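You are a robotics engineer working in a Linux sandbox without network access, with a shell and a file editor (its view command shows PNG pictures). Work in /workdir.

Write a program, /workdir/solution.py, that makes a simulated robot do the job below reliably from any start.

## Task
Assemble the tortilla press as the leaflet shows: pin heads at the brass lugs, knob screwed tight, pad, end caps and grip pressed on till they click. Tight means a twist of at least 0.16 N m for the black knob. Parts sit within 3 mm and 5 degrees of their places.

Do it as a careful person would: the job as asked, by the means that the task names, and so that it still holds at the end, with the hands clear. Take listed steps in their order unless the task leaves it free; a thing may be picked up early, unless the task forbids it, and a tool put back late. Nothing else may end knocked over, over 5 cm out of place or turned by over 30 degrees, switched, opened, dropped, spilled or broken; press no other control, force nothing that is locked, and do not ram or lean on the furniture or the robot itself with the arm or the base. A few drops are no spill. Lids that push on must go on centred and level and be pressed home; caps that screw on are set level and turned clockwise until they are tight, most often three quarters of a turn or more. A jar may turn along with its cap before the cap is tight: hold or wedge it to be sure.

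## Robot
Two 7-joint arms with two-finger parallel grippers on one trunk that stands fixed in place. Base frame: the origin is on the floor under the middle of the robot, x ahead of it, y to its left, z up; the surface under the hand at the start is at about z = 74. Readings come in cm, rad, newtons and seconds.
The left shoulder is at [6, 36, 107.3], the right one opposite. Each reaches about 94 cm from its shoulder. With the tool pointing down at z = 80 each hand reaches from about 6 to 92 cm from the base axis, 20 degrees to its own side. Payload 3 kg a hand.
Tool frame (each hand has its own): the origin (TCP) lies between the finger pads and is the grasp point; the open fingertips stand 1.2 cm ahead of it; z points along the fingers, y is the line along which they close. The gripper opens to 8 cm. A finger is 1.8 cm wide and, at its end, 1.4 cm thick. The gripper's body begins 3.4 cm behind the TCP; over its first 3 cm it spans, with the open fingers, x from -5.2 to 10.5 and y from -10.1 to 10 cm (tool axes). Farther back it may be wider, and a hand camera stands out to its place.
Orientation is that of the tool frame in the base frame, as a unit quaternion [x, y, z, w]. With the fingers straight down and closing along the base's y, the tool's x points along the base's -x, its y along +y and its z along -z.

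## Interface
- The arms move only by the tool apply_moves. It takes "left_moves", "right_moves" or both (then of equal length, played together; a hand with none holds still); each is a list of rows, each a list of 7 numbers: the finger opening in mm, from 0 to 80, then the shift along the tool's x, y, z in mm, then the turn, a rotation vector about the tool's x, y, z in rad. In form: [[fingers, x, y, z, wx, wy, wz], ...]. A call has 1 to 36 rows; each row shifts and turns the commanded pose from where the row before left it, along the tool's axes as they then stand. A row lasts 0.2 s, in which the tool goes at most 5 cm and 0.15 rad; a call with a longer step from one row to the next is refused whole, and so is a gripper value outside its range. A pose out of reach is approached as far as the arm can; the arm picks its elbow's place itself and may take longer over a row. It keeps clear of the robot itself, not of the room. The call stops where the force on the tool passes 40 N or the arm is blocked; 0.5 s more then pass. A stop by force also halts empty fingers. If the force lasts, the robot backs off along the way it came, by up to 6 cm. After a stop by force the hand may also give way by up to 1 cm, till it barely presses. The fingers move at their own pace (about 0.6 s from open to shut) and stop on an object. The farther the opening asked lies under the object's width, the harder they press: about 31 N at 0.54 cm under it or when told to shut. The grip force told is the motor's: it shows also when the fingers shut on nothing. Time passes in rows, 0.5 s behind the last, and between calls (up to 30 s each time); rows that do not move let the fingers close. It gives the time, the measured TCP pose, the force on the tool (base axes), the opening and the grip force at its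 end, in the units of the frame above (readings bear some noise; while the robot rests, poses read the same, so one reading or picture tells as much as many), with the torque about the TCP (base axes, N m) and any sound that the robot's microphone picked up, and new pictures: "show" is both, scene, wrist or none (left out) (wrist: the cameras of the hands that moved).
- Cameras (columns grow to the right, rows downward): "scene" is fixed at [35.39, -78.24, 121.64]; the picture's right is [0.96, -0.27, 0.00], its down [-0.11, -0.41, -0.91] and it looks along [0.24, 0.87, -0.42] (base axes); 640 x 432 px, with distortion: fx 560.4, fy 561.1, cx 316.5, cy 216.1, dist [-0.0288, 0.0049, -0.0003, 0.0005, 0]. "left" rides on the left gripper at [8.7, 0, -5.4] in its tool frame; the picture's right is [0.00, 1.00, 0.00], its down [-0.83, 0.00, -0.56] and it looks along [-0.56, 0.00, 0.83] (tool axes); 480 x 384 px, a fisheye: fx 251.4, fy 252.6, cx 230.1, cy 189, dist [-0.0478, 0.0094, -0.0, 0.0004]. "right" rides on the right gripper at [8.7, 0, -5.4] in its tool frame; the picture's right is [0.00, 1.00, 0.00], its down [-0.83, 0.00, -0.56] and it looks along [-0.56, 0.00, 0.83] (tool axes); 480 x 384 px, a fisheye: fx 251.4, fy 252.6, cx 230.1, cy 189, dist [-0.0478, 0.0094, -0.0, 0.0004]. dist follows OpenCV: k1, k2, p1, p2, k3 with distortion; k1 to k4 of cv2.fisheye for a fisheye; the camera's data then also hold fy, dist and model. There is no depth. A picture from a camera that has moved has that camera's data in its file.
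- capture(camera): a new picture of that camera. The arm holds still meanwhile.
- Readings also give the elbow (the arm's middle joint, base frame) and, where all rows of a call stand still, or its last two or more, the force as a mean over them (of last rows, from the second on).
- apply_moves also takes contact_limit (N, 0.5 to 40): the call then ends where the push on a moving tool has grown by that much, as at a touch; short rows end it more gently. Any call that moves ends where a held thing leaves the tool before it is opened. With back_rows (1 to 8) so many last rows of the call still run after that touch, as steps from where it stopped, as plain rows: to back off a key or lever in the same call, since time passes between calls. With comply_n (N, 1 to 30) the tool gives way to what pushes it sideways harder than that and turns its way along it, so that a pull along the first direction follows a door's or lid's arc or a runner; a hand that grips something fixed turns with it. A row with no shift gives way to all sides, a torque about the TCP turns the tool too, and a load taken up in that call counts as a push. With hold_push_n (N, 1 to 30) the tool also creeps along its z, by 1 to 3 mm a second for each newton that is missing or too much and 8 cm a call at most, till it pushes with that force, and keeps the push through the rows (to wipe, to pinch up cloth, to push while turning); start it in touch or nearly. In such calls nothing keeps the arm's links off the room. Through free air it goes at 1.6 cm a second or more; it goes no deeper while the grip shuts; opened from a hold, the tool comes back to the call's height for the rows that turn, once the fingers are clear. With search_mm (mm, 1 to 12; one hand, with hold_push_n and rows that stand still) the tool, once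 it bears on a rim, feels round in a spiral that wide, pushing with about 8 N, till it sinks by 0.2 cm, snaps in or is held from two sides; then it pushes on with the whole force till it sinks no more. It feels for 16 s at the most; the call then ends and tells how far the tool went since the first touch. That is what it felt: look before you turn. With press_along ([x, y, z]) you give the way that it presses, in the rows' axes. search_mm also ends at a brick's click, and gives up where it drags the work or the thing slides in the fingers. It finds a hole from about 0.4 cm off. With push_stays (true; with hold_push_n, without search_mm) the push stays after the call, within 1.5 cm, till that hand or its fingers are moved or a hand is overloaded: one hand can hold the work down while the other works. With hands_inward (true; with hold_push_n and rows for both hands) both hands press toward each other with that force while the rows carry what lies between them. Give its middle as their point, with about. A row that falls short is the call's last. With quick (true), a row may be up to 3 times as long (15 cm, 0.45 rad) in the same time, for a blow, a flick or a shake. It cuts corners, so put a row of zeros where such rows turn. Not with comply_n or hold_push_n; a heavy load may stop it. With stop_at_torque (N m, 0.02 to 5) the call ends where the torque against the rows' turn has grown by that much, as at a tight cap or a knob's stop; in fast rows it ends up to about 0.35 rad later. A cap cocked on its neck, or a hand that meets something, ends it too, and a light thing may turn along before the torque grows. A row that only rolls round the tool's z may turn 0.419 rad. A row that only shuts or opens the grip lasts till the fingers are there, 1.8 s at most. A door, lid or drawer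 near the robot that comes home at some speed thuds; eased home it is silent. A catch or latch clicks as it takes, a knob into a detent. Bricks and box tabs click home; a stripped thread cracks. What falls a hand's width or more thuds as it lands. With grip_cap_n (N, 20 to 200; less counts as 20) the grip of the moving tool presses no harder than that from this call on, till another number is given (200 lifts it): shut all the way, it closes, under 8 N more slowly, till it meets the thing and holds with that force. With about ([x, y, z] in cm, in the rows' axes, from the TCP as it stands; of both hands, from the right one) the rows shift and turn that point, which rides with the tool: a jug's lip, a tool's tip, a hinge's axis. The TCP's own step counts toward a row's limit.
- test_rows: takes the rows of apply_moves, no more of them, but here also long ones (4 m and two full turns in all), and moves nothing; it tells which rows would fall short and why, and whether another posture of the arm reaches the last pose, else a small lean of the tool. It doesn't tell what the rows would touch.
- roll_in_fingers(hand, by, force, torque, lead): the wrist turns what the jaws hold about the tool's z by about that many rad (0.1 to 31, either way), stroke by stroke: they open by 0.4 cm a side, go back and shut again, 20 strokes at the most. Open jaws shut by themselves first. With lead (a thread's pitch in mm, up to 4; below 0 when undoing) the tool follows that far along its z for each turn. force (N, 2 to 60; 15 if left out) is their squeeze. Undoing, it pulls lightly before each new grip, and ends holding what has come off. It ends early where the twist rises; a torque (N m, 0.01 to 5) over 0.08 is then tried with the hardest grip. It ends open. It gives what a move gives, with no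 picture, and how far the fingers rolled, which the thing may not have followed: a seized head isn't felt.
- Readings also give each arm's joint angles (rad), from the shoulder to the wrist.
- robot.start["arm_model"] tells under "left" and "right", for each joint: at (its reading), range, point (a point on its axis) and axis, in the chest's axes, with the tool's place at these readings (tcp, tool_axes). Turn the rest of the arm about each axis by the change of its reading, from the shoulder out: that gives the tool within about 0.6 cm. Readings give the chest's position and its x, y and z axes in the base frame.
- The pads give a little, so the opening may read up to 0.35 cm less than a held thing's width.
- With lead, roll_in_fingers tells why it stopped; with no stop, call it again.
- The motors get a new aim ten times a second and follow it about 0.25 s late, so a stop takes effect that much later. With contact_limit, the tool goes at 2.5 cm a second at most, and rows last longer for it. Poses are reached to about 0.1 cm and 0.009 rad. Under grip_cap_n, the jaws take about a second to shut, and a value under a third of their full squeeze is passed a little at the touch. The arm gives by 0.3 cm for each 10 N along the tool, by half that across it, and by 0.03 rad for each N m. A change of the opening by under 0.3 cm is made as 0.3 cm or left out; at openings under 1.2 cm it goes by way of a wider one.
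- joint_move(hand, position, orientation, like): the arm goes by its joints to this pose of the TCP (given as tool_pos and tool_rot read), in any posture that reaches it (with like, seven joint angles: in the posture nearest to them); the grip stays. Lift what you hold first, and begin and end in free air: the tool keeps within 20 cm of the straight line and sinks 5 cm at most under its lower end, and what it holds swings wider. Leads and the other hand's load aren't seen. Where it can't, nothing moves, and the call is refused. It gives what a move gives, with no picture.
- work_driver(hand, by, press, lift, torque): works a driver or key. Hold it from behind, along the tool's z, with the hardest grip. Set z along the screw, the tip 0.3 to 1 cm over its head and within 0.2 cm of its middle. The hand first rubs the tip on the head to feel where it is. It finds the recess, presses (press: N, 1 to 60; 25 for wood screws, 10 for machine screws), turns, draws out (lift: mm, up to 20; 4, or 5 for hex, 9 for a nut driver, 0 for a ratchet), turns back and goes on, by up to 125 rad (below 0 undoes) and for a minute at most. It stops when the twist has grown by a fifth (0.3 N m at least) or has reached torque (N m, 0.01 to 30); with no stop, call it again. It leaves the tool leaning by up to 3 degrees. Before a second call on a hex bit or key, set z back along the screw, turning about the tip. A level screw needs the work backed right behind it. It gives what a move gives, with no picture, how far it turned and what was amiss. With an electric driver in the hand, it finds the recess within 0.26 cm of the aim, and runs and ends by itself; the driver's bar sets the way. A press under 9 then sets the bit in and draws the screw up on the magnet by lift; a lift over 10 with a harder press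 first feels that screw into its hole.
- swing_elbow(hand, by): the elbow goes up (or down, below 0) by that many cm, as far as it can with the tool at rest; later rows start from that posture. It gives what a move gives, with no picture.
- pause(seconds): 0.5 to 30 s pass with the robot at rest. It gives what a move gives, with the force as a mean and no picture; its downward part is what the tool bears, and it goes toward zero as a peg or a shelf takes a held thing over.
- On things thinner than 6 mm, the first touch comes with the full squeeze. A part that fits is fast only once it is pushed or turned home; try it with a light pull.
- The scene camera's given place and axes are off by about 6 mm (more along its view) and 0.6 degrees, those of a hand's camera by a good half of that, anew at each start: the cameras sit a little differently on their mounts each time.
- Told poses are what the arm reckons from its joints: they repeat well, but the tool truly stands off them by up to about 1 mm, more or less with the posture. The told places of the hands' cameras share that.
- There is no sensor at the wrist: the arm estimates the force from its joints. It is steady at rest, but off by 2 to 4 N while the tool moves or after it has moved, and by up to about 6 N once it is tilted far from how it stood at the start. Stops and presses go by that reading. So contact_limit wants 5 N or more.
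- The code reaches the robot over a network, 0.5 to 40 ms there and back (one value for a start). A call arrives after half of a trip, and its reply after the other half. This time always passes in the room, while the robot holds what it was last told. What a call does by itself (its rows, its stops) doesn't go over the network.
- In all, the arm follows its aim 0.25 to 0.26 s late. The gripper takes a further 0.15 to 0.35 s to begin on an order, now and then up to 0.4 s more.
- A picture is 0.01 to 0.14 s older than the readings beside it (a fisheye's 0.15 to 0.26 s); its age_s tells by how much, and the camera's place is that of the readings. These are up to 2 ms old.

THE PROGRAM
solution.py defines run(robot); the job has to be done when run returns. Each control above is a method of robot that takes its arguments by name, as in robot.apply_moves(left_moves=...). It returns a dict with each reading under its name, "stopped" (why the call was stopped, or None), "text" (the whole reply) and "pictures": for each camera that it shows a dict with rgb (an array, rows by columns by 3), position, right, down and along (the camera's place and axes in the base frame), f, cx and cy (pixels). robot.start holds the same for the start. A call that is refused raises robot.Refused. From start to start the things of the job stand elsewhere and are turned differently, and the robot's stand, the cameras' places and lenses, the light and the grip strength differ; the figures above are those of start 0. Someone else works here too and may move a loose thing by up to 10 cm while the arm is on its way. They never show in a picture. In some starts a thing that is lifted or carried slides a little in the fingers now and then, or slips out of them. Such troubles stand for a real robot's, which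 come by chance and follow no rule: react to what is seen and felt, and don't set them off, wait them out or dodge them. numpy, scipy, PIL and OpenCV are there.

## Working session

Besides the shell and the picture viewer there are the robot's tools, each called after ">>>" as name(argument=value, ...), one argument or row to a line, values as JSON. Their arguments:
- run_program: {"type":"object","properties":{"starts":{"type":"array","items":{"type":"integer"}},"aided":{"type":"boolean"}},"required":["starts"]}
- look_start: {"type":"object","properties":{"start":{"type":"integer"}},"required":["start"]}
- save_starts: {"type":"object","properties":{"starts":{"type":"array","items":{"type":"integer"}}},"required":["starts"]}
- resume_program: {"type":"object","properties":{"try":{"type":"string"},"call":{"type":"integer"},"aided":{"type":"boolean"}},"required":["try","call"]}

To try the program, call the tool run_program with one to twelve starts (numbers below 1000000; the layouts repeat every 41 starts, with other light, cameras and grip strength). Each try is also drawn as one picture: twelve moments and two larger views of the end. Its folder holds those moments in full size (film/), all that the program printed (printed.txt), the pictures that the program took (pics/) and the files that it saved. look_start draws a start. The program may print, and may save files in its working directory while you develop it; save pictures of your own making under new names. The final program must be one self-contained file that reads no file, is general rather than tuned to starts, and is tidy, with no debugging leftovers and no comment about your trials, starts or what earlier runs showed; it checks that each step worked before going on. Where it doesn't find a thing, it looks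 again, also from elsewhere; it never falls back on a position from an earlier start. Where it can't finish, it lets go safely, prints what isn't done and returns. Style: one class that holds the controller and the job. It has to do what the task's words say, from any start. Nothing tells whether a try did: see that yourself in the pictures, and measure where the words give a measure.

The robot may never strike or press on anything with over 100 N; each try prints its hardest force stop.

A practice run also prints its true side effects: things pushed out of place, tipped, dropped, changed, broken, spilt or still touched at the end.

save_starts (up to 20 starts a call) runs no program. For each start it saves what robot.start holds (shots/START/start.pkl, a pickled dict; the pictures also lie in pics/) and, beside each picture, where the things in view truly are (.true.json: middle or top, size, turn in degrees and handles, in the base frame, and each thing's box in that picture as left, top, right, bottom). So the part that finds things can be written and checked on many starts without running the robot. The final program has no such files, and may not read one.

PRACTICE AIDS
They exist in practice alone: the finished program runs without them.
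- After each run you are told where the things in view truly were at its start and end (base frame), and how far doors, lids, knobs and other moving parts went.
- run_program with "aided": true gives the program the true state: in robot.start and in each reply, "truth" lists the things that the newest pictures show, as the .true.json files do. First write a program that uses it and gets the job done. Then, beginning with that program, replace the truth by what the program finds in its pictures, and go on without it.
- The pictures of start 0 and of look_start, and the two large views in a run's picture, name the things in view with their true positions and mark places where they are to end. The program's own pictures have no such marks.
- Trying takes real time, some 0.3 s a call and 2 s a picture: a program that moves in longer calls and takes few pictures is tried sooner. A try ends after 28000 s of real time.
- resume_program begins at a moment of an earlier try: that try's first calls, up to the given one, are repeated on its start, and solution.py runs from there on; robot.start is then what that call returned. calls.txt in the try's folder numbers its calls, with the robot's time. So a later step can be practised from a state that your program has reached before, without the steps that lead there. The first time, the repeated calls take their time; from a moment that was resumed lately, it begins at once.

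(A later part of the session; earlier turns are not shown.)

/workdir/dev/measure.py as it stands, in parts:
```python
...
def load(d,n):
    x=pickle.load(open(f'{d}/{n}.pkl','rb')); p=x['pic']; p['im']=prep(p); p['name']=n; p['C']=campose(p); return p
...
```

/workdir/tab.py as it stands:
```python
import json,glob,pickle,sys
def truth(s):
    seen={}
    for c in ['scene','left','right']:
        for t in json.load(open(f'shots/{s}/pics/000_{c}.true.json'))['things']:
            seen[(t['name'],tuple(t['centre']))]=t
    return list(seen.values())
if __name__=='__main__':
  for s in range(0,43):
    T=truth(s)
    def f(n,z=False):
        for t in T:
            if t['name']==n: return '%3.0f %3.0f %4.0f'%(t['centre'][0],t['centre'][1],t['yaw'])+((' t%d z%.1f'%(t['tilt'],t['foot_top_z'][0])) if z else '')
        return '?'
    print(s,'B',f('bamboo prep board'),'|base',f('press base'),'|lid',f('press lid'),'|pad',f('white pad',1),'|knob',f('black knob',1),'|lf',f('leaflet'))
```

```bash
cd /workdir
cat dev/mont.py; ls runs/011_start38/*.png runs/012_start38/*.png runs/016_start38/*.png | xargs -n1 basename | tr '\n' ' '; python3 - <<'E'
from tab import truth
import numpy as np
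for s in range(41):
    T=truth(s); g=lambda n:[t for t in T if t['name']==n]
    B=g('bamboo prep board')[0]; b=g('press base')[0]; l=g('press lid')[0]; lf=g('leaflet')
    uv=lambda t:'(%3.0f,%3.0f)'%(t['centre'][0]-B['centre'][0],t['centre'][1]-B['centre'][1])
    print(s,'B %3.0f %3.0f %.1f'%(*B['centre'][:2],B['foot_top_z'][1]),B['size'][:2],'base %3.0f %3.0f %4.0f'%(*b['centre'][:2],(b['yaw']+270)%360-180),uv(b),'lid',uv(l),'pad',uv(g('white pad')[0]),'knob',uv(g('black knob')[0]),'lf',[(uv(t),t['size'],t['yaw']) for t in lf])
E
```

```text
import sys
from PIL import Image, ImageDraw
# usage: mont.py dir cols scale crop(w,h) names...
d=sys.argv[1]; cols=int(sys.argv[2]); sc=float(sys.argv[3]); w,h=map(int,sys.argv[4].split(',')); names=sys.argv[5:]
W,H=int(w*sc),int(h*sc)
M=Image.new('RGB',(W*cols,H*((len(names)+cols-1)//cols)))
for k,n in enumerate(names):
    im=Image.open(f'{d}/{n}.png')
    cx,cy=(230,189) if w<480 else (im.width//2,im.height//2)
    im=im.crop((cx-w//2,cy-h//2,cx+w//2,cy+h//2))
    if 'scene' not in n: im=im.rotate(180)
    im=im.resize((W,H),Image.LANCZOS); ImageDraw.Draw(im).text((4,4),n,fill=(0,255,0))
    M.paste(im,((k%cols)*W,(k//cols)*H))
M.save('/workdir/m0.png')
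cap_on3.png cap_on6.png film.png grip_done.png knob_0.png knob_1.png knob_2.png knob_set.png lever_done.png lid_done.png look.png pad_done.png pin_done3.png pin_done6.png pre_cap.png pre_lid.png pre_nob.png pre_pad.png pre_pin.png pre_rip.png pre_ver.png sq3.png sq6.png sq_done3.png sq_done6.png sq_pre3.png sq_pre6.png tmp.png cap_on6.png film.png knob_0.png knob_1.png knob_2.png knob_set.png lever_done.png look.png pin_done6.png pre_cap.png pre_nob.png pre_pin.png pre_ver.png tmp.png cap_on6.png film.png lev.png lever_done.png look.png pin_done6.png pre_cap.png pre_pin.png pre_rip.png pre_ver.png sq6.png sq_done6.png sq_pre6.png tmp.png 0 B  66   5 77.1 [82.0, 36.0] base  71   4 -177 (  5, -2) lid (  4, 29) pad (-15, 10) knob (-17, 24) lf [('( 33,  8)', [42.0, 19.3, 26.5], -89.0)]
1 B  67   7 77.1 [82.0, 36.0] base  74   6  168 (  7, -2) lid (  7, 26) pad ( -9, 21) knob (-21, 37) lf []
2 B  71  10 77.1 [82.0, 36.0] base  59   7   89 (-11, -3) lid (  5, 31) pad (-17, 14) knob (-13, 27) lf []
3 B  61  -6 77.1 [82.0, 36.0] base  63  -6    1 (  2,  0) lid (  3, 20) pad (-14,  8) knob (-14, 28) lf []
4 B  66   7 77.1 [82.0, 36.0] base  68   7   -1 (  2, -0) lid (  8, 26) pad (-13, 13) knob ( -8, 46) lf [('( 35,  2)', [42.0, 19.3, 26.5], -98.0)]
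5 B  66  -5 77.1 [82.0, 36.0] base  71  -2 -159 (  5,  2) lid (  7, 27) pad (-20, 14) knob (-12, 25) lf []
6 B  65  -7 77.1 [82.0, 36.0] base  70  -7  -14 (  5, -0) lid ( 11, 21) pad (-13,  8) knob (-14, 38) lf []
7 B  51 -13 77.1 [82.0, 36.0] base  43 -11   81 ( -8,  2) lid (  3, 35) pad (-20, 22) knob (-11, 28) lf [('( 33,  0)', [42.0, 19.3, 26.5], -90.0)]
8 B  66  -7 77.1 [82.0, 36.0] base  73  -6  -13 (  6,  1) lid ( -2, 28) pad (-12,  9) knob (-17, 30) lf []
9 B  55   8 77.1 [82.0, 36.0] base  57   8   -1 (  2,  0) lid (  6, 21) pad (-16, 20) knob (-10, 38) lf [('( 34,  6)', [42.0, 19.3, 26.5], -95.0)]
10 B  66  -3 77.1 [82.0, 36.0] base  68  -3    0 (  2,  0) lid ( 11, 23) pad (-17,  9) knob (-16, 38) lf []
11 B  57   8 77.1 [82.0, 36.0] base  60  10    7 (  3,  2) lid (  6, 29) pad (-14, 20) knob (-18, 29) lf []
12 B  67  -1 77.1 [82.0, 36.0] base  61  -0  -10 ( -6,  0) lid (  7, 26) pad (-11, 16) knob (-20, 27) lf []
13 B  61  -4 77.1 [82.0, 36.0] base  55  -5  -20 ( -6, -1) lid (  4, 28) pad (-15, 16) knob (-15, 37) lf []
14 B  66   5 77.1 [82.0, 36.0] base  68   6    1 (  2,  0) lid (  7, 29) pad (-16, 17) knob ( -9, 39) lf []
15 B  70  12 77.1 [82.0, 36.0] base  73  16  -87 (  3,  4) lid (  3, 32) pad (-15, 20) knob (-17, 32) lf []
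16 B  51  -8 77.1 [82.0, 36.0] base  55  -3  -84 (  4,  5) lid (  6, 32) pad (-17, 10) knob (-10, 36) lf []
17 B  66   5 77.1 [82.0, 36.0] base  68   5    0 (  2,  0) lid (  8, 25) pad (-15, 21) knob (-16, 34) lf []
18 B  57   5 77.1 [82.0, 36.0] base  57  10 -167 (  0,  4) lid (  5, 32) pad (-17, 15) knob (-10, 26) lf [('( 30,  8)', [42.0, 19.3, 26.5], -88.0)]
19 B  60  -3 77.1 [82.0, 36.0] base  64  -2  -11 (  4,  1) lid (  1, 34) pad (-16,  4) knob (-15, 29) lf []
20 B  72   4 77.1 [82.0, 36.0] base  80   1  178 (  8, -3) lid (  7, 29) pad (-18, 14) knob (-16, 25) lf []
21 B  61  -1 77.1 [82.0, 36.0] base  65   2 -180 (  4,  3) lid (  5, 33) pad (-14, 16) knob (-15, 37) lf [('( 35,  5)', [42.0, 19.3, 26.5], -86.0)]
22 B  65  -4 77.1 [82.0, 36.0] base  74  -6  168 (  8, -2) lid ( -2, 27) pad (-14, 11) knob (-18, 41) lf []
23 B  61  -2 77.1 [82.0, 36.0] base  63  -2    1 (  2,  0) lid (  5, 27) pad (-16, 17) knob (-16, 33) lf [('( 35,  8)', [42.0, 19.3, 26.5], -94.0)]
24 B  60   9 77.1 [82.0, 36.0] base  66  12  130 (  6,  3) lid (  4, 32) pad (-16, 14) knob (-18, 35) lf []
25 B  65   6 77.1 [82.0, 36.0] base  67   6    0 (  2,  0) lid (  9, 26) pad (-14, 21) knob ( -8, 30) lf []
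26 B  62   4 77.1 [82.0, 36.0] base  64   2  177 (  2, -3) lid (  6, 24) pad (-14, 12) knob ( -8, 38) lf []
27 B  60  -3 77.1 [82.0, 36.0] base  62  -3    0 (  2,  0) lid (  5, 32) pad (-14, 21) knob (-14, 40) lf []
28 B  62   0 77.1 [82.0, 36.0] base  64   0   -2 (  2, -0) lid (  6, 26) pad (-13,  8) knob (-15, 38) lf []
29 B  60   1 77.1 [82.0, 36.0] base  56  -0 -168 ( -5, -1) lid (  7, 24) pad (-17, 16) knob (-17, 41) lf []
30 B  56   6 77.1 [82.0, 36.0] base  53   7 -176 ( -4,  1) lid (  7, 31) pad (-15, 14) knob (-14, 39) lf []
31 B  66  -6 77.1 [82.0, 36.0] base  68  -6    0 (  2,  0) lid (  4, 23) pad (-15, 18) knob (-11, 36) lf [('( 34, -2)', [42.0, 19.3, 26.5], -89.0)]
32 B  50  -3 77.1 [82.0, 36.0] base  59  -5  176 (  9, -2) lid (  2, 32) pad (-15, 10) knob (-16, 37) lf [('( 33,  3)', [42.0, 19.3, 26.5], -89.0)]
33 B  67  -5 77.1 [82.0, 36.0] base  73  -1 -110 (  6,  4) lid (  9, 31) pad (-14, 19) knob (-10, 46) lf []
34 B  57  12 77.1 [82.0, 36.0] base  54  11   13 ( -3, -1) lid ( -0, 29) pad (-16, 14) knob (-16, 25) lf [('( 30,  6)', [42.0, 19.3, 26.5], -89.0)]
35 B  67  -9 77.1 [82.0, 36.0] base  69  -9    1 (  2,  0) lid (  6, 24) pad (-17, 19) knob (-13, 45) lf []
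36 B  66   4 77.1 [82.0, 36.0] base  58   2   -9 ( -8, -2) lid (  8, 21) pad (-16, 12) knob ( -9, 28) lf []
37 B  56   3 77.1 [82.0, 36.0] base  61   7 -170 (  5,  4) lid (  8, 33) pad (-11,  5) knob (-15, 26) lf [('( 37, -1)', [42.0, 19.3, 26.5], -98.0)]
38 B  57  -6 77.1 [82.0, 36.0] base  59  -6    1 (  2,  0) lid (  7, 28) pad (-13,  4) knob (-14, 34) lf []
39 B  67   9 77.1 [82.0, 36.0] base  62   6   -6 ( -5, -3) lid ( -2, 28) pad (-16, 15) knob (-16, 27) lf []
40 B  67  14 77.1 [82.0, 36.0] base  70  15  -88 (  4,  2) lid (  4, 30) pad (-16,  9) knob (-18, 26) lf []
```

```bash
cd /workdir && python3 dev/mont.py runs/011_start38 3 1.15 480,384 pre_lid pre_pin pre_cap pre_pad pre_nob pre_ver pre_rip sq_pre3 grip_done
```

```text
(no output)
```

View /workdir/m0.png

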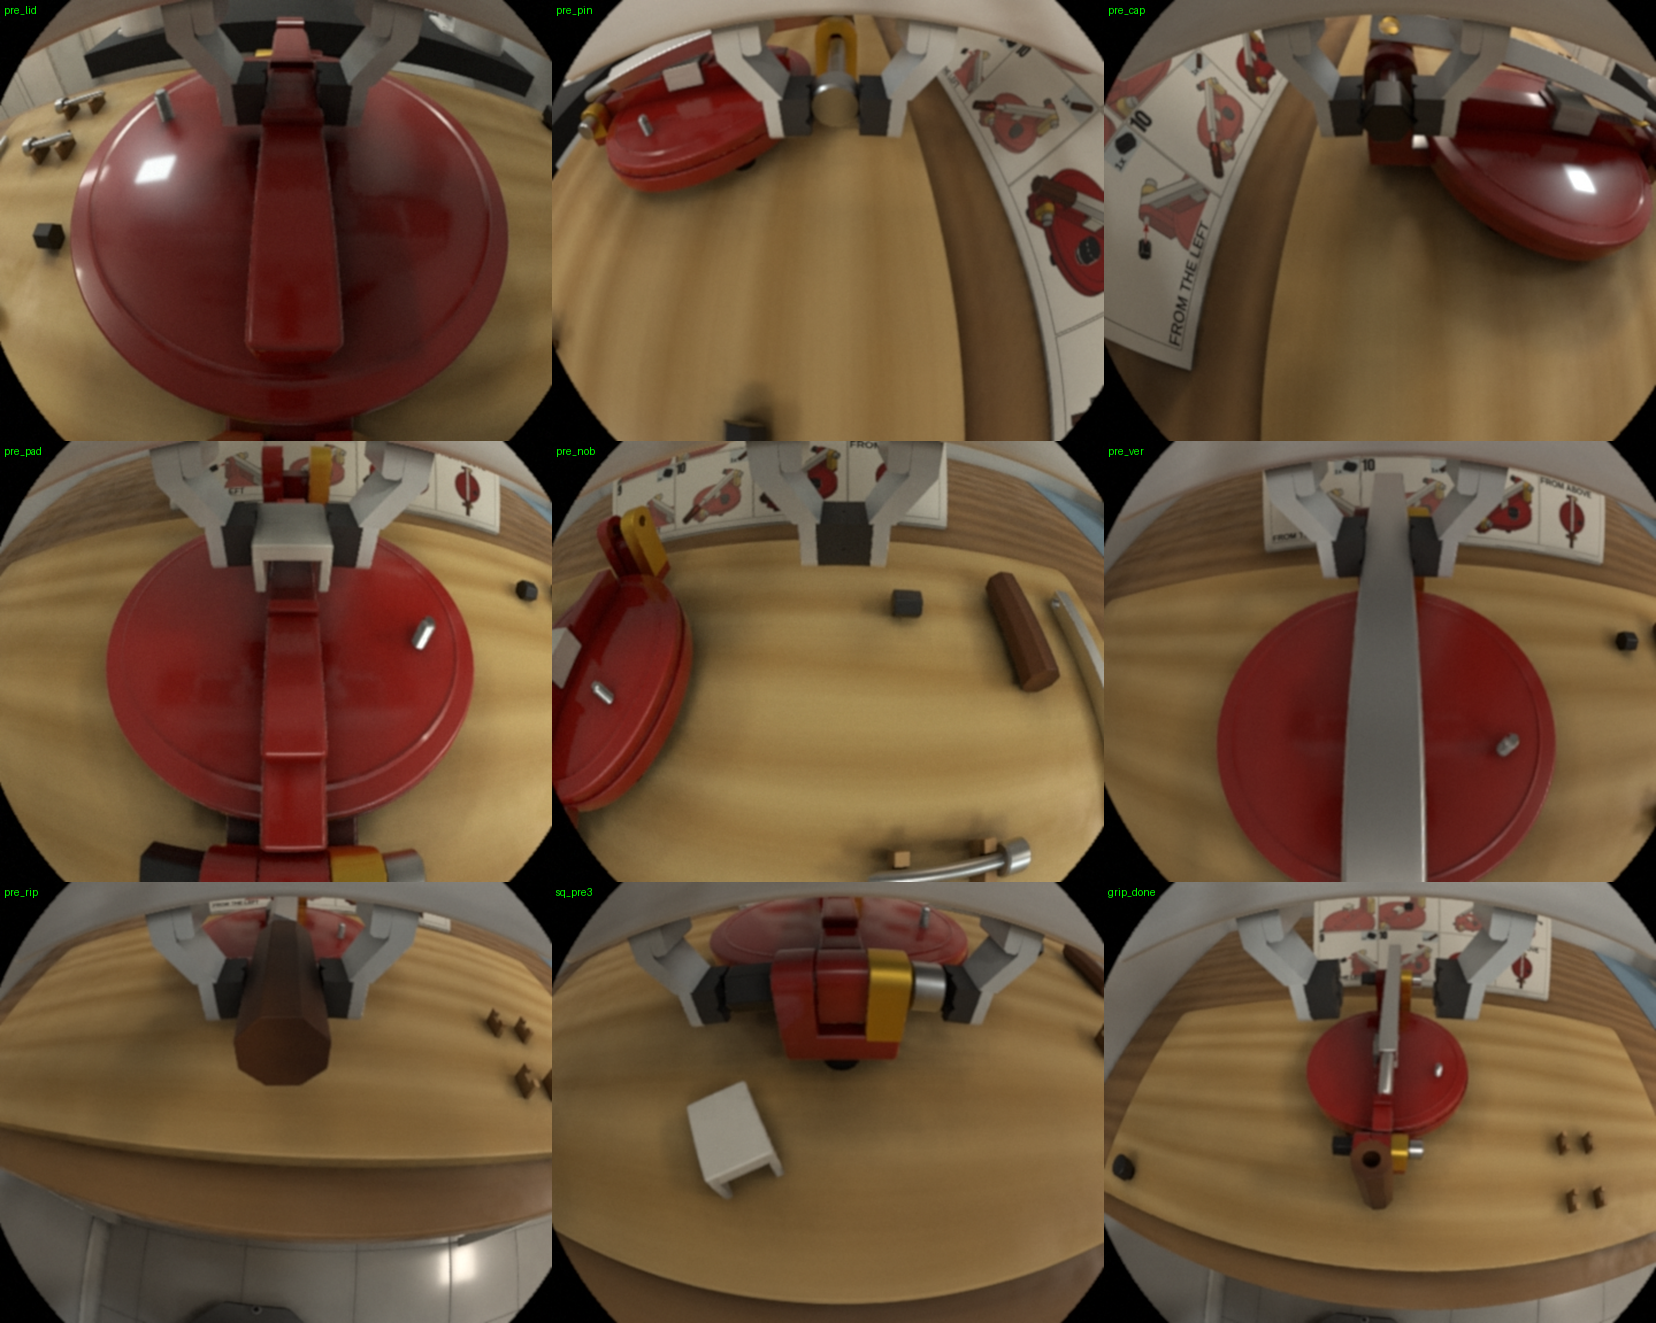

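```bash
cd /workdir && cat > dev/feas.py <<'E'
import sys; sys.path.insert(0,'/workdir')
from tab import truth
import numpy as np
S={'L':np.array([6,36.]),'R':np.array([6,-36.])}
RE=77.5
def ok(h,p,yaw=None):
    d=p-S[h]
    if not 30<np.linalg.norm(d)<RE: return False
    if yaw is None: return True
    a=(yaw-np.degrees(np.arctan2(d[1],d[0])))*(1 if h=='R' else -1)
    return abs((a-45+180)%360-180)<152
def R2(a): a=np.radians(a); return np.array([[np.cos(a),-np.sin(a)],[np.sin(a),np.cos(a)]])
for s in range(41):
    T=truth(s); g=lambda n:[t for t in T if t['name']==n]
    B=np.array(g('bamboo prep board')[0]['centre'][:2]); b=g('press base')[0]; c=np.array(b['centre'][:2]); by=b['yaw']+90
    P=lambda x,y:c+R2(by)@[x,y]
    at=lambda n:np.array(g(n)[0]['centre'][:2])
    ops=[('lid',at('press lid'),[P(0,0)]),('pin',B+[-9,-24],[P(-10.4,-10),P(-10.4,-3)]),('cap',B+[3,-15],[P(-10.4,6)]),('pad',at('white pad'),[P(0,0)]),('knob',at('black knob'),[P(-2,-5.2)]),
      ('lever',B+[2,-35.5],[P(1.5,0)]),('pin',B+[-9,-24],[P(10.4,-10),P(10.4,-3)]),('cap',B+[9,-20.6],[P(10.4,6)]),('grip',B+[9,-28.5],[P(-14.5,0),P(-9,0)])]
    out=[]
    for n,src,dst in ops:
        D=[h for h in 'LR' if all(ok(h,p) for p in dst)]; Sx=[h for h in 'LR' if ok(h,src)]
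        both=[h for h in D if h in Sx]
        out.append(n+':'+(''.join(both) if both else 'relay' if D and Sx else 'NOSRC' if D else 'XXXX').ljust(5))
    pairs=[p+h for p,h in('LR','RL') if ok(p,P(-14.5,0)) and ok(h,P(13,0)) and (P(-10,0)-P(13,0))[1]*(1 if p=='L' else -1)>-6]
    print('%2d %3.0f %3.0f %4.0f'%(s,*c,(by+180)%360-180),' '.join(out),pairs)
E
python3 dev/feas.py
```

```text
 0  71   4 -177 lid:L     pin:XXXX  cap:XXXX  pad:LR    knob:L     lever:R     pin:LR    cap:R     grip:XXXX  []
 1  74   6  168 lid:L     pin:XXXX  cap:XXXX  pad:L     knob:L     lever:relay pin:L     cap:R     grip:XXXX  []
 2  59   7   89 lid:L     pin:LR    cap:R     pad:LR    knob:L     lever:R     pin:L     cap:NOSRC grip:R     ['RL']
 3  63  -6    1 lid:LR    pin:R     cap:R     pad:LR    knob:LR    lever:R     pin:R     cap:R     grip:R     ['LR']
 4  68   7   -1 lid:L     pin:LR    cap:LR    pad:LR    knob:L     lever:R     pin:XXXX  cap:relay grip:R     []
 5  71  -2 -159 lid:L     pin:XXXX  cap:XXXX  pad:LR    knob:LR    lever:R     pin:R     cap:R     grip:XXXX  []
 6  70  -7  -14 lid:L     pin:R     cap:R     pad:LR    knob:L     lever:R     pin:R     cap:XXXX  grip:R     []
 7  43 -11   81 lid:LR    pin:R     cap:R     pad:LR    knob:LR    lever:R     pin:R     cap:R     grip:R     ['RL']
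 8  73  -6  -13 lid:relay pin:R     cap:R     pad:R     knob:R     lever:R     pin:XXXX  cap:XXXX  grip:R     []
 9  57   8   -1 lid:L     pin:LR    cap:LR    pad:LR    knob:L     lever:R     pin:LR    cap:L     grip:R     ['RL']
10  68  -3    0 lid:L     pin:R     cap:R     pad:LR    knob:L     lever:R     pin:XXXX  cap:XXXX  grip:R     []
11  60  10    7 lid:L     pin:LR    cap:LR    pad:LR    knob:L     lever:R     pin:L     cap:L     grip:R     ['RL']
12  61  -0  -10 lid:L     pin:R     cap:R     pad:LR    knob:LR    lever:R     pin:R     cap:R     grip:R     ['LR']
13  55  -5  -20 lid:L     pin:R     cap:R     pad:LR    knob:L     lever:R     pin:R     cap:R     grip:R     ['LR']
14  68   6    1 lid:L     pin:LR    cap:R     pad:LR    knob:L     lever:R     pin:XXXX  cap:relay grip:R     []
15  73  16  -87 lid:L     pin:L     cap:L     pad:L     knob:L     lever:relay pin:LR    cap:XXXX  grip:relay []
16  55  -3  -84 lid:L     pin:LR    cap:LR    pad:LR    knob:LR    lever:R     pin:LR    cap:R     grip:R     ['LR']
17  68   5    0 lid:L     pin:LR    cap:R     pad:LR    knob:L     lever:R     pin:XXXX  cap:relay grip:R     []
18  57  10 -167 lid:L     pin:L     cap:LR    pad:LR    knob:L     lever:R     pin:LR    cap:R     grip:relay ['LR']
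19  64  -2  -11 lid:L     pin:R     cap:R     pad:LR    knob:LR    lever:R     pin:R     cap:XXXX  grip:R     []
20  80   1  178 lid:XXXX  pin:XXXX  cap:XXXX  pad:XXXX  knob:XXXX  lever:XXXX  pin:relay cap:R     grip:XXXX  []
21  65   2 -180 lid:L     pin:L     cap:R     pad:LR    knob:L     lever:R     pin:LR    cap:R     grip:XXXX  []
22  74  -6  168 lid:relay pin:XXXX  cap:XXXX  pad:R     knob:XXXX  lever:R     pin:R     cap:R     grip:XXXX  []
23  63  -2    1 lid:L     pin:LR    cap:R     pad:LR    knob:L     lever:R     pin:R     cap:relay grip:R     []
24  66  12  130 lid:L     pin:XXXX  cap:LR    pad:LR    knob:L     lever:R     pin:L     cap:R     grip:XXXX  []
25  67   6    0 lid:L     pin:LR    cap:LR    pad:LR    knob:L     lever:R     pin:XXXX  cap:relay grip:R     []
26  64   2  177 lid:L     pin:L     cap:R     pad:LR    knob:L     lever:R     pin:LR    cap:R     grip:XXXX  []
27  62  -3    0 lid:L     pin:R     cap:R     pad:LR    knob:L     lever:R     pin:R     cap:R     grip:R     ['LR']
28  64   0   -2 lid:L     pin:LR    cap:R     pad:LR    knob:L     lever:R     pin:R     cap:relay grip:R     []
29  56  -0 -168 lid:L     pin:LR    cap:LR    pad:LR    knob:L     lever:R     pin:LR    cap:R     grip:R     ['LR', 'RL']
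30  53   7 -176 lid:L     pin:L     cap:LR    pad:LR    knob:L     lever:R     pin:LR    cap:R     grip:R     ['LR', 'RL']
31  68  -6    0 lid:L     pin:R     cap:R     pad:LR    knob:L     lever:R     pin:R     cap:XXXX  grip:R     []
32  59  -5  176 lid:L     pin:LR    cap:R     pad:LR    knob:R     lever:R     pin:LR    cap:R     grip:R     ['RL']
33  73  -1 -110 lid:L     pin:relay cap:XXXX  pad:LR    knob:L     lever:R     pin:R     cap:R     grip:relay ['LR']
34  54  11   13 lid:L     pin:LR    cap:LR    pad:LR    knob:L     lever:R     pin:LR    cap:L     grip:R     ['RL']
35  69  -9    1 lid:L     pin:R     cap:R     pad:LR    knob:relay lever:R     pin:XXXX  cap:XXXX  grip:R     []
36  58   2   -9 lid:L     pin:LR    cap:R     pad:LR    knob:L     lever:R     pin:LR    cap:R     grip:R     ['LR', 'RL']
37  61   7 -170 lid:L     pin:L     cap:LR    pad:LR    knob:LR    lever:R     pin:LR    cap:R     grip:relay ['LR']
38  59  -6    1 lid:L     pin:R     cap:R     pad:LR    knob:LR    lever:R     pin:R     cap:R     grip:R     ['LR']
39  62   6   -6 lid:L     pin:LR    cap:LR    pad:LR    knob:L     lever:R     pin:R     cap:relay grip:R     ['RL']
40  70  15  -88 lid:L     pin:L     cap:L     pad:L     knob:L     lever:relay pin:LR    cap:relay grip:relay ['LR']
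```

```bash
cd /workdir && for r in 008 009; do echo == $r; sed -n '/^def run/,$p' runs/${r}_start38/solution.py | head -50; ls runs/${r}_start38 | tr '\n' ' '; (cat runs/${r}_start38/log.txt 2>/dev/null || cat runs/${r}_start38/printed.txt) | cut -c1-170 | head -50; done; python3 - <<'E'
import pickle
s=pickle.load(open('/workdir/shots/0/start.pkl','rb'))
print(s.keys()); import pprint; pprint.pprint(s['arm_model'],width=200,compact=True); print({k:v for k,v in s['pictures']['left'].items() if k!='rgb'})
E
```

```text
== 008
def run(robot):
    x=X(robot)
    def T(n,k=0):
        r=robot.capture(camera='scene'); t=[t for t in r['truth'] if t['name']==n]
        if not t: t=[t for t in robot.start['truth'] if t['name']==n]; log('old truth',n)
        t=t[k]; log('truth',n,t['centre'],t['yaw'],t['tilt']); return np.array(t['centre']),t['yaw']+90
    def F(h,tag):
        x.last=robot.pause(seconds=0.5); log('   ',tag,x.last[h+'_tool_pos'],'F',x.last[h+'_contact_force'],'T',x.last[h+'_ft_torque'])
    B,by=T('press base'); ex=Rot.from_euler('z',by,degrees=True).as_matrix()[:,0]
    h='right'
    x.go('left',[45,30,105])
    p=B+ex*10.4; p[2]=81.0
    x.go(h,p+[0,0,8],down(by)); x.go(h,p,step=2); F(h,'before'); x.grip(h,0); F(h,'gripped'); log(x.last['text'])
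    for k in range(3):
        x.go(h,x.pose(h)[0]+[0,0,0.4],step=.2); F(h,'lift')
    x.snap('scene','s1'); T('press base')
    x.go(h,p,step=.3); F(h,'down')
    x.go(h,p-ex*4,step=.4); F(h,'drag'); T('press base')
    x.go(h,p,step=.4); F(h,'drag back'); T('press base')
    for a in (15,30,45,60):
        Rz=Rot.from_euler('z',a,degrees=True).as_matrix()
        q=B+Rz@ex*10.4+[0,0,0]; q[2]=81.
        x.go(h,q,down(by+a),step=.5); F(h,'turn'); T('press base')
    x.go(h,q+[-3,8,0],step=.5); F(h,'side'); T('press base')
    x.grip(h,80); x.go(h,x.pose(h)[0]+[0,0,12]); T('press base')
    # does a call start from the commanded or the measured pose?
    for k in range(5):
        x.last=robot.apply_moves(right_moves=[[80,0,0,0,0,0,0]]); log(x.last['right_tool_pos'],x.last['right_tool_rot'])
    for k in range(8):
        x.last=robot.apply_moves(right_moves=[[80,0.3,0,0,0,0,0]]); log(x.last['right_tool_pos'],x.last['right_tool_rot'])
calls.txt film film.png log.txt pics printed.txt s1.pkl s1.png solution.py truth press base [58.7, -6.3, 79.3] -89.0 0
go left [ 45.  30. 105.] err [-0.01  0.01  0.05] 0.0049 F [-0.2, -0.9, -0.3] open 8.0
go right [69.1  -6.12 89.  ] err [-0.05 -0.04  0.08] 0.0047 F [0.3, -2.0, -0.7] open 8.0
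go right [69.1  -6.12 81.  ] err [ 0.03  0.05 -0.04] 0.0045 F [-1.1, 0.1, -0.9] open 8.0
    before [69.12, -6.09, 80.95] F [-1.2, -0.2, -1.5] T [0.12, 0.06, -0.1]
grip right 0 4.3 26.3
    gripped [69.14, -6.16, 80.94] F [1.2, -1.0, -0.2] T [0.16, 0.18, 0.03]
clock: 9.8
left_tool_pos: [45.02, 29.96, 104.97]
left_tool_rot: [-0.001, 1.0, 0.0, 0.0]
left_contact_force: [0.1, 0.7, -0.4]
left_mean force: [0.02, 0.61, -0.57]
left_ft_torque: [0.01, 0.02, -0.07]
left_opening: 8.0
left_finger_force: 0.1
left_joint angles: [0.239, -0.447, -0.082, 2.583, -0.042, 1.004, 0.188]
left_elbow: [0.1, 38.07, 139.39]
right_tool_pos: [69.14, -6.16, 80.94]
right_tool_rot: [-0.009, 1.0, 0.001, 0.0]
right_contact_force: [1.2, -1.0, -0.2]
right_mean force: [1.08, -0.73, -0.17]
right_ft_torque: [0.16, 0.18, 0.03]
right_opening: 4.3
right_finger_force: 26.2
right_joint angles: [0.319, 0.803, 0.145, 1.573, -0.148, 0.775, 0.508]
right_elbow: [32.61, -25.99, 123.39]
chest position: [0.0, 0.01, 107.29]
chest axes: [[1.0, 0.0, -0.0001], [0.0, 1.0, 0.0], [0.0001, 0.0, 1.0]]
go right [69.14 -6.16 81.34] err [-0.06  0.05 -0.24] 0.0085 F [2.4, -0.9, -6.3] open 4.3
    lift [69.08, -6.09, 81.13] F [1.1, -1.1, -6.6] T [0.05, -0.11, -0.01]
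go right [69.08 -6.09 81.53] err [-0.06 -0.01 -0.08] 0.004 F [-2.8, -0.8, -7.5] open 4.3
    lift [69.02, -6.11, 81.45] F [-2.4, -0.7, -7.4] T [0.02, -0.14, -0.04]
go right [69.02 -6.11 81.85] err [ 0.06  0.01 -0.02] 0.0 F [-2.1, -1.4, -7.9] open 4.3
    lift [69.07, -6.11, 81.87] F [-3.1, -2.4, -7.4] T [0.2, -0.28, -0.01]
truth press base [58.8, -6.2, 79.8] -89.0 2
go right [69.1  -6.12 81.  ] err [ 0.17 -0.02  0.23] 0.0122 F [3.3, -0.2, -4.7] open 4.3
    down [69.27, -6.16, 81.21] F [3.0, -0.4, -5.5] T [0.06, 0.25, -0.11]
go right [65.1  -6.19 81.  ] err [-0.19  0.07  0.08] 0.0085 F [-3.1, 2.0, -8.1] open 4.29
    drag [64.95, -6.21, 81.02] F [-0.3, 1.7, -0.4] T [-0.57, -0.57, -0.1]
truth press base [54.5, -6.4, 79.3] -89.0 0
stopped stopped in row 3 (right hand): the force on the tool passed its limit at 40 N (the readings are from after the stop); the commanded pose is now the measured one
go right [69.1  -6.12 81.  ] err [-4.   -0.13  0.04] 0.0082 F [-2.1, -6.0, 2.6] open 4.29
    drag back [65.05, -6.26, 81.03] F [-2.8, -4.2, 3.5] T [0.5, 1.3, 0.77]
truth press base [54.6, -6.5, 79.3] -88.0 0
stopped stopped in row 10 (right hand): the force on the tool passed its limit at 40 N (the readings are from after the stop); the commanded pose is now the measured one
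go right [68.7  -3.43 81.  ] err [-0.16 -0.15  0.  ] 0.0165 F [-1.2, -1.7, -3.5] open 4.3
    turn [68.52, -3.57, 81.0] F [0.0, 0.1, -1.2] T [0.19, -0.01, -0.02]
truth press base [58.5, -6.3, 79.3] -75.0 0
go right [67.61 -0.94 81.  ] err [-0.07  0.    0.04] 0.0021 F [-0.5, -3.9, -2.6] open 4.29
    turn [67.46, -1.0, 81.05] F [-1.0, -2.0, -6.7] T [0.69, -0.88, 0.04]
== 009
def run(robot):
    x=X(robot); L,R='left','right'
    B,by=x.T('press base'); B[2]=75.4; RB=yawR(by); b=lambda *v: B+RB@np.array(v)
    x.go(R,[45,-40,100])
    # lid
    c,ly=x.T('press lid'); c=c+yawR(ly)@[1.5,0,0]; c[2]=75.4
    g=c+yawR(ly)@[-0.6,0,2.35]
    x.over(L,g,down(ly+180),op=40); x.grip(L,0); x.up(L,86); x.snap(L,'lid_held'); x.T('press lid',fresh=1); log(x.last['left_contact_force'],x.last['left_ft_torque'])
    x.go(L,b(-.6,0,10.6),down(by+180)); x.go(L,b(-.6,0,2.4+2.35+3),step=2); x.snap(L,'lid_pre'); x.T('press lid',fresh=1)
    for z in (2,1,.3,0,-.15): x.go(L,b(-.6,0,2.4+2.35+z),step=.3,tag='lid')
    x.grip(L,40); x.up(L,90); x.snap(L,'lid_done'); x.T('press lid',fresh=1); x.T('press base',fresh=1); log(b(-1.5,0,0))
    x.go(L,[45,30,100],down(0))
    # pin
    c,py=x.T('steel pin'); py+=180; g=c+yawR(py)@[-3.45+1.1-.95,0,0]
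    x.over(R,g,down(py),op=36); x.grip(R,0); x.up(R,85); x.snap(R,'pin_held'); x.T('steel pin',near=x.pose(R)[0],fresh=1)
    x.over(R,b(-10.42,-2.14-5.8-.95-.6,3.87),down(by+90),z=85); x.snap(R,'pin_pre'); x.T('steel pin',near=x.pose(R)[0],fresh=1)
    for d in (5.3,4.5,3.7,2.8,2,1,.3,0,-.15): x.go(R,b(-10.42,-2.14-.95-d,3.87),step=.25,tag='pin %s'%d,contact_limit=15)
    x.grip(R,36); x.up(R,88); x.snap(R,'pin_done'); x.T('steel pin',near=x.pose(R)[0],fresh=1); log(b(-10.42,-2.14-1.1+3.45,3.87)); x.T('press lid',fresh=1)
    # cap
    c,cy=x.T('black end cap'); cy=cy-90
    g=c+[0,0,.55]+yawR(cy)@[.2,0,0]
    x.over(R,g,down(cy+180),op=36); x.grip(R,0); x.up(R,85); x.snap(R,'cap_held'); x.T('black end cap',near=x.pose(R)[0],fresh=1); log(x.pose(R)[0])
    x.over(R,b(-10.42,3.66+1.1+.5,3.87+.55),down(by-90),z=86); x.snap(R,'cap_pre'); x.T('black end cap',near=x.pose(R)[0],fresh=1)
    for d in (.3,.6,.9,1.2,1.45):
        x.go(R,b(-10.42,3.66+1.1-d,3.87+.55),step=.15,tag='cap %s'%d,contact_limit=15)
        x.snap(R,'cap_%s'%d); x.T('black end cap',near=x.pose(R)[0],fresh=1); x.T('steel pin',near=x.pose(R)[0],fresh=1)
    x.grip(R,36); x.up(R,88); x.snap(R,'cap_done'); x.T('black end cap',near=x.pose(R)[0],fresh=1); x.T('steel pin',near=x.pose(R)[0],fresh=1)
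calls.txt cap_0.3.pkl cap_0.3.png cap_0.6.pkl cap_0.6.png cap_0.9.pkl cap_0.9.png cap_1.2.pkl cap_1.2.png cap_1.45.pkl cap_1.45.png cap_done.pkl cap_done.png cap_held.pkl cap_held.png cap_pre.pkl cap_pre.png film film.png lid_done.pkl lid_done.png lid_held.pkl lid_held.png lid_pre.pkl lid_pre.png log.txt pics pin_done.pkl pin_done.png pin_held.pkl pin_held.png pin_pre.pkl pin_pre.png printed.txt solution.py truth press base [58.7, -6.3, 79.3] -89.0 0
truth press lid [63.6, 22.1, 76.9] 60.0 0
grip left 0 0.0 20.7 F [0.0, 0.5, -0.2]
truth press lid [57.9, 20.4, 76.9] 61.0 0
[-0.6, 1.0, -0.3] [-0.1, -0.17, -0.11]
truth press lid [57.9, 20.4, 76.9] 61.0 0
go lid left [58.1  -6.31 82.15] err [-0.06 -0.03  0.04] 0.0025 F [-0.4, 1.2, 0.9] open 0.0
go lid left [58.1  -6.31 81.15] err [-0.06 -0.01  0.04] 0.0025 F [-0.8, 0.3, 0.3] open 0.0
go lid left [58.1  -6.31 80.45] err [-0.07 -0.03  0.  ] 0.0025 F [-0.8, -1.0, 0.7] open 0.0
go lid left [58.1  -6.31 80.15] err [-0.07 -0.01  0.02] 0.0025 F [0.4, 0.5, -0.9] open 0.0
go lid left [58.1  -6.31 80.  ] err [-0.05 -0.03  0.03] 0.0025 F [0.1, 0.0, -1.0] open 0.0
grip left 40 4.0 0.1 F [0.0, 0.0, -0.9]
truth press lid [57.9, 20.4, 76.9] 61.0 0
truth press base [58.7, -6.3, 79.3] -89.0 0
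[57.20022846 -6.32617861 75.4       ]
truth steel pin [44.5, -27.8, 77.0] -179.0 90
grip right 0 1.68 26.1 F [-1.1, -0.3, -0.2]
truth steel pin [44.5, -27.8, 84.9] -180.0 90
truth steel pin [48.3, -12.7, 79.2] 180.0 90
go pin 5.3 right [ 48.43 -14.87  79.27] err [-0.03 -0.03  0.04] 0.0034 F [-0.7, -0.2, -1.5] open 1.68
go pin 4.5 right [ 48.41 -14.07  79.27] err [-0.04 -0.12  0.04] 0.0044 F [1.1, 0.0, -1.3] open 1.68
go pin 3.7 right [ 48.4  -13.27  79.27] err [-0.03 -0.09  0.02] 0.0021 F [-0.3, 0.1, -0.5] open 1.68
go pin 2.8 right [ 48.38 -12.37  79.27] err [-0.   -0.06  0.01] 0.0021 F [0.4, 0.6, -0.4] open 1.68
go pin 2 right [ 48.37 -11.57  79.27] err [-0.04 -0.05  0.03] 0.0021 F [0.9, -1.0, 0.2] open 1.68
go pin 1 right [ 48.35 -10.57  79.27] err [-0.04 -0.03  0.04] 0.0021 F [2.5, -1.0, -1.0] open 1.68
go pin 0.3 right [48.34 -9.87 79.27] err [-0.03 -0.07  0.09] 0.0021 F [1.2, -0.8, -1.5] open 1.68
go pin 0 right [48.34 -9.57 79.27] err [-0.02 -0.16  0.06] 0.0044 F [1.6, -3.5, -0.7] open 1.68
go pin -0.15 right [48.33 -9.42 79.27] err [-0.05 -0.23  0.04] 0.0039 F [1.2, -3.6, 0.6] open 1.68
grip right 36 3.58 0.0 F [0.0, 0.7, -0.5]
truth steel pin [48.3, -6.3, 79.1] -179.0 90
[48.27792201 -6.27188606 79.27      ]
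truth press lid [57.9, 20.4, 76.9] 61.0 0
truth black end cap [59.9, -21.4, 76.2] 90.0 90
grip right 0 1.76 26.1 F [-1.0, -0.6, -0.8]
truth black end cap [59.8, -21.3, 84.4] 154.0 90
[ 59.78 -21.19  85.06]
go None right [48.19 -1.22 86.  ] err [0.22 0.17 0.  ] 0.0149 F [0.2, -0.3, -1.1] open 1.76
go None right [48.19 -1.22 79.82] err [ 0.25  0.24 -0.01] 0.0148 F [-0.1, 0.1, 0.5] open 1.76
truth black end cap [48.4, -1.2, 79.2] 139.0 90
go cap 0.3 right [48.2  -2.02 79.82] err [0.2  0.18 0.04] 0.0148 F [0.0, -0.5, -0.6] open 1.76
truth black end cap [48.4, -2.0, 79.2] 136.0 90
truth steel pin [48.3, -6.3, 79.1] -179.0 90
go cap 0.6 right [48.21 -2.32 79.82] err [0.15 0.19 0.05] 0.0148 F [-0.4, 0.1, -0.9] open 1.76
truth black end cap [48.4, -2.3, 79.2] 134.0 90
truth steel pin [48.3, -6.3, 79.1] 180.0 90
go cap 0.9 right [48.21 -2.62 79.82] err [0.18 0.23 0.05] 0.0148 F [-0.9, -1.0, -1.2] open 1.76
truth black end cap [48.4, -2.5, 79.2] 132.0 90
truth steel pin [48.3, -6.5, 79.2] -179.0 89
go cap 1.2 right [48.22 -2.92 79.82] err [0.14 0.19 0.04] 0.0148 F [0.3, -0.5, -1.1] open 1.76
truth black end cap [48.4, -2.9, 79.2] 130.0 90
dict_keys(['stopped', 'text', 'clock', 'left_tool_pos', 'left_tool_rot', 'left_contact_force', 'left_ft_torque', 'left_opening', 'left_finger_force', 'left_joint angles', 'left_elbow', 'right_tool_pos', 'right_tool_rot', 'right_contact_force', 'right_ft_torque', 'right_opening', 'right_finger_force', 'right_joint angles', 'right_elbow', 'chest position', 'chest axes', 'pictures', 'arm_model'])
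{'left': {'at': [0.29566, 0.17, 0.05515, 1.93487, -0.01082, 1.03707, 0.35605],
          'axis': [[0.0, 0.0, -1.0], [0.2914, 0.9566, 0.0], [-0.1619, 0.0493, -0.9856], [0.343, 0.9393, -0.0093], [-0.807, 0.2998, 0.5089], [0.3482, 0.9374, 0.0], [0.0001, 0.0, 1.0]],
          'point': [[6.0, 36.0, 0.0], [6.0, 36.0, 0.0], [11.12, 34.44, 31.14], [18.75, 31.64, 29.75], [53.7, 18.75, 17.31], [53.7, 18.75, 17.31], [61.95, 15.69, 6.61]],
          'range': [[-2.86234, 2.86234], [-1.72788, 1.72788], [-2.86234, 2.86234], [0.10472, 3.03687], [-2.86234, 2.86234], [-0.57596, 3.12414], [-3.64774, 2.07694]],
          'slides': [False, False, False, False, False, False, False],
          'tcp': [61.95, 15.69, -3.39],
          'tool_axes': [[-1.0, -0.0004, 0.0001], [-0.0004, 1.0, 0.0], [-0.0001, 0.0, -1.0]]},
 'right': {'at': [-0.01798, -0.19391, 0.07924, 2.28254, 0.0178, 1.05208, 0.05271],
           'axis': [[0.0, 0.0, 1.0], [0.018, 0.9998, 0.0], [-0.1927, 0.0035, 0.9813], [-0.0597, 0.9981, -0.0152], [0.8675, 0.0443, -0.4954], [-0.0509, 0.9987, 0.0003], [0.0005, 0.0003, -1.0]],
           'point': [[6.0, -36.0, 0.0], [6.0, -36.0, 0.0], [-0.09, -35.89, 31.01], [7.99, -35.38, 32.59], [45.38, -33.33, 20.73], [45.38, -33.33, 20.73], [54.17, -32.88, 10.04]],
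           'range': [[-2.86234, 2.86234], [-1.72788, 1.72788], [-2.86234, 2.86234], [0.10472, 3.03687], [-2.86234, 2.86234], [-0.57596, 3.12414], [-3.64774, 2.07694]],
           'slides': [False, False, False, False, False, False, False],
           'tcp': [54.18, -32.88, 0.04],
           'tool_axes': [[-1.0, 0.0018, -0.0005], [0.0018, 1.0, 0.0003], [0.0005, 0.0003, -1.0]]}}
{'position': array([ 53.34,  15.56, 109.3 ]), 'right': array([ 3.e-04,  1.e+00, -4.e-04]), 'down': array([ 8.270e-01, -1.000e-04,  5.622e-01]), 'along': array([ 5.622e-01, -4.000e-04, -8.270e-01]), 'f': 251.4, 'cx': 230.1, 'cy': 189.0, 'fy': 252.6, 'dist': array([-0.0478,  0.0094, -0.    ,  0.0004]), 'model': 'fisheye', 'age_s': 0.227}
```

```bash
cd /workdir && python3 - <<'E'
from PIL import Image
import numpy as np
M=Image.new('RGB',(1600,1200))
for k,s in enumerate([0,1,5,7,12,15,20,24,33,35]):
    for j,c in enumerate(('left','right')):
        i=2*k+j
        M.paste(Image.open(f'shots/{s}/pics/000_{c}.png').rotate(180).resize((400,320)).crop((0,50,400,290)),((i%4)*400,(i//4)*240))
M.save('m0.png')
E
```

```text
(no output)
```

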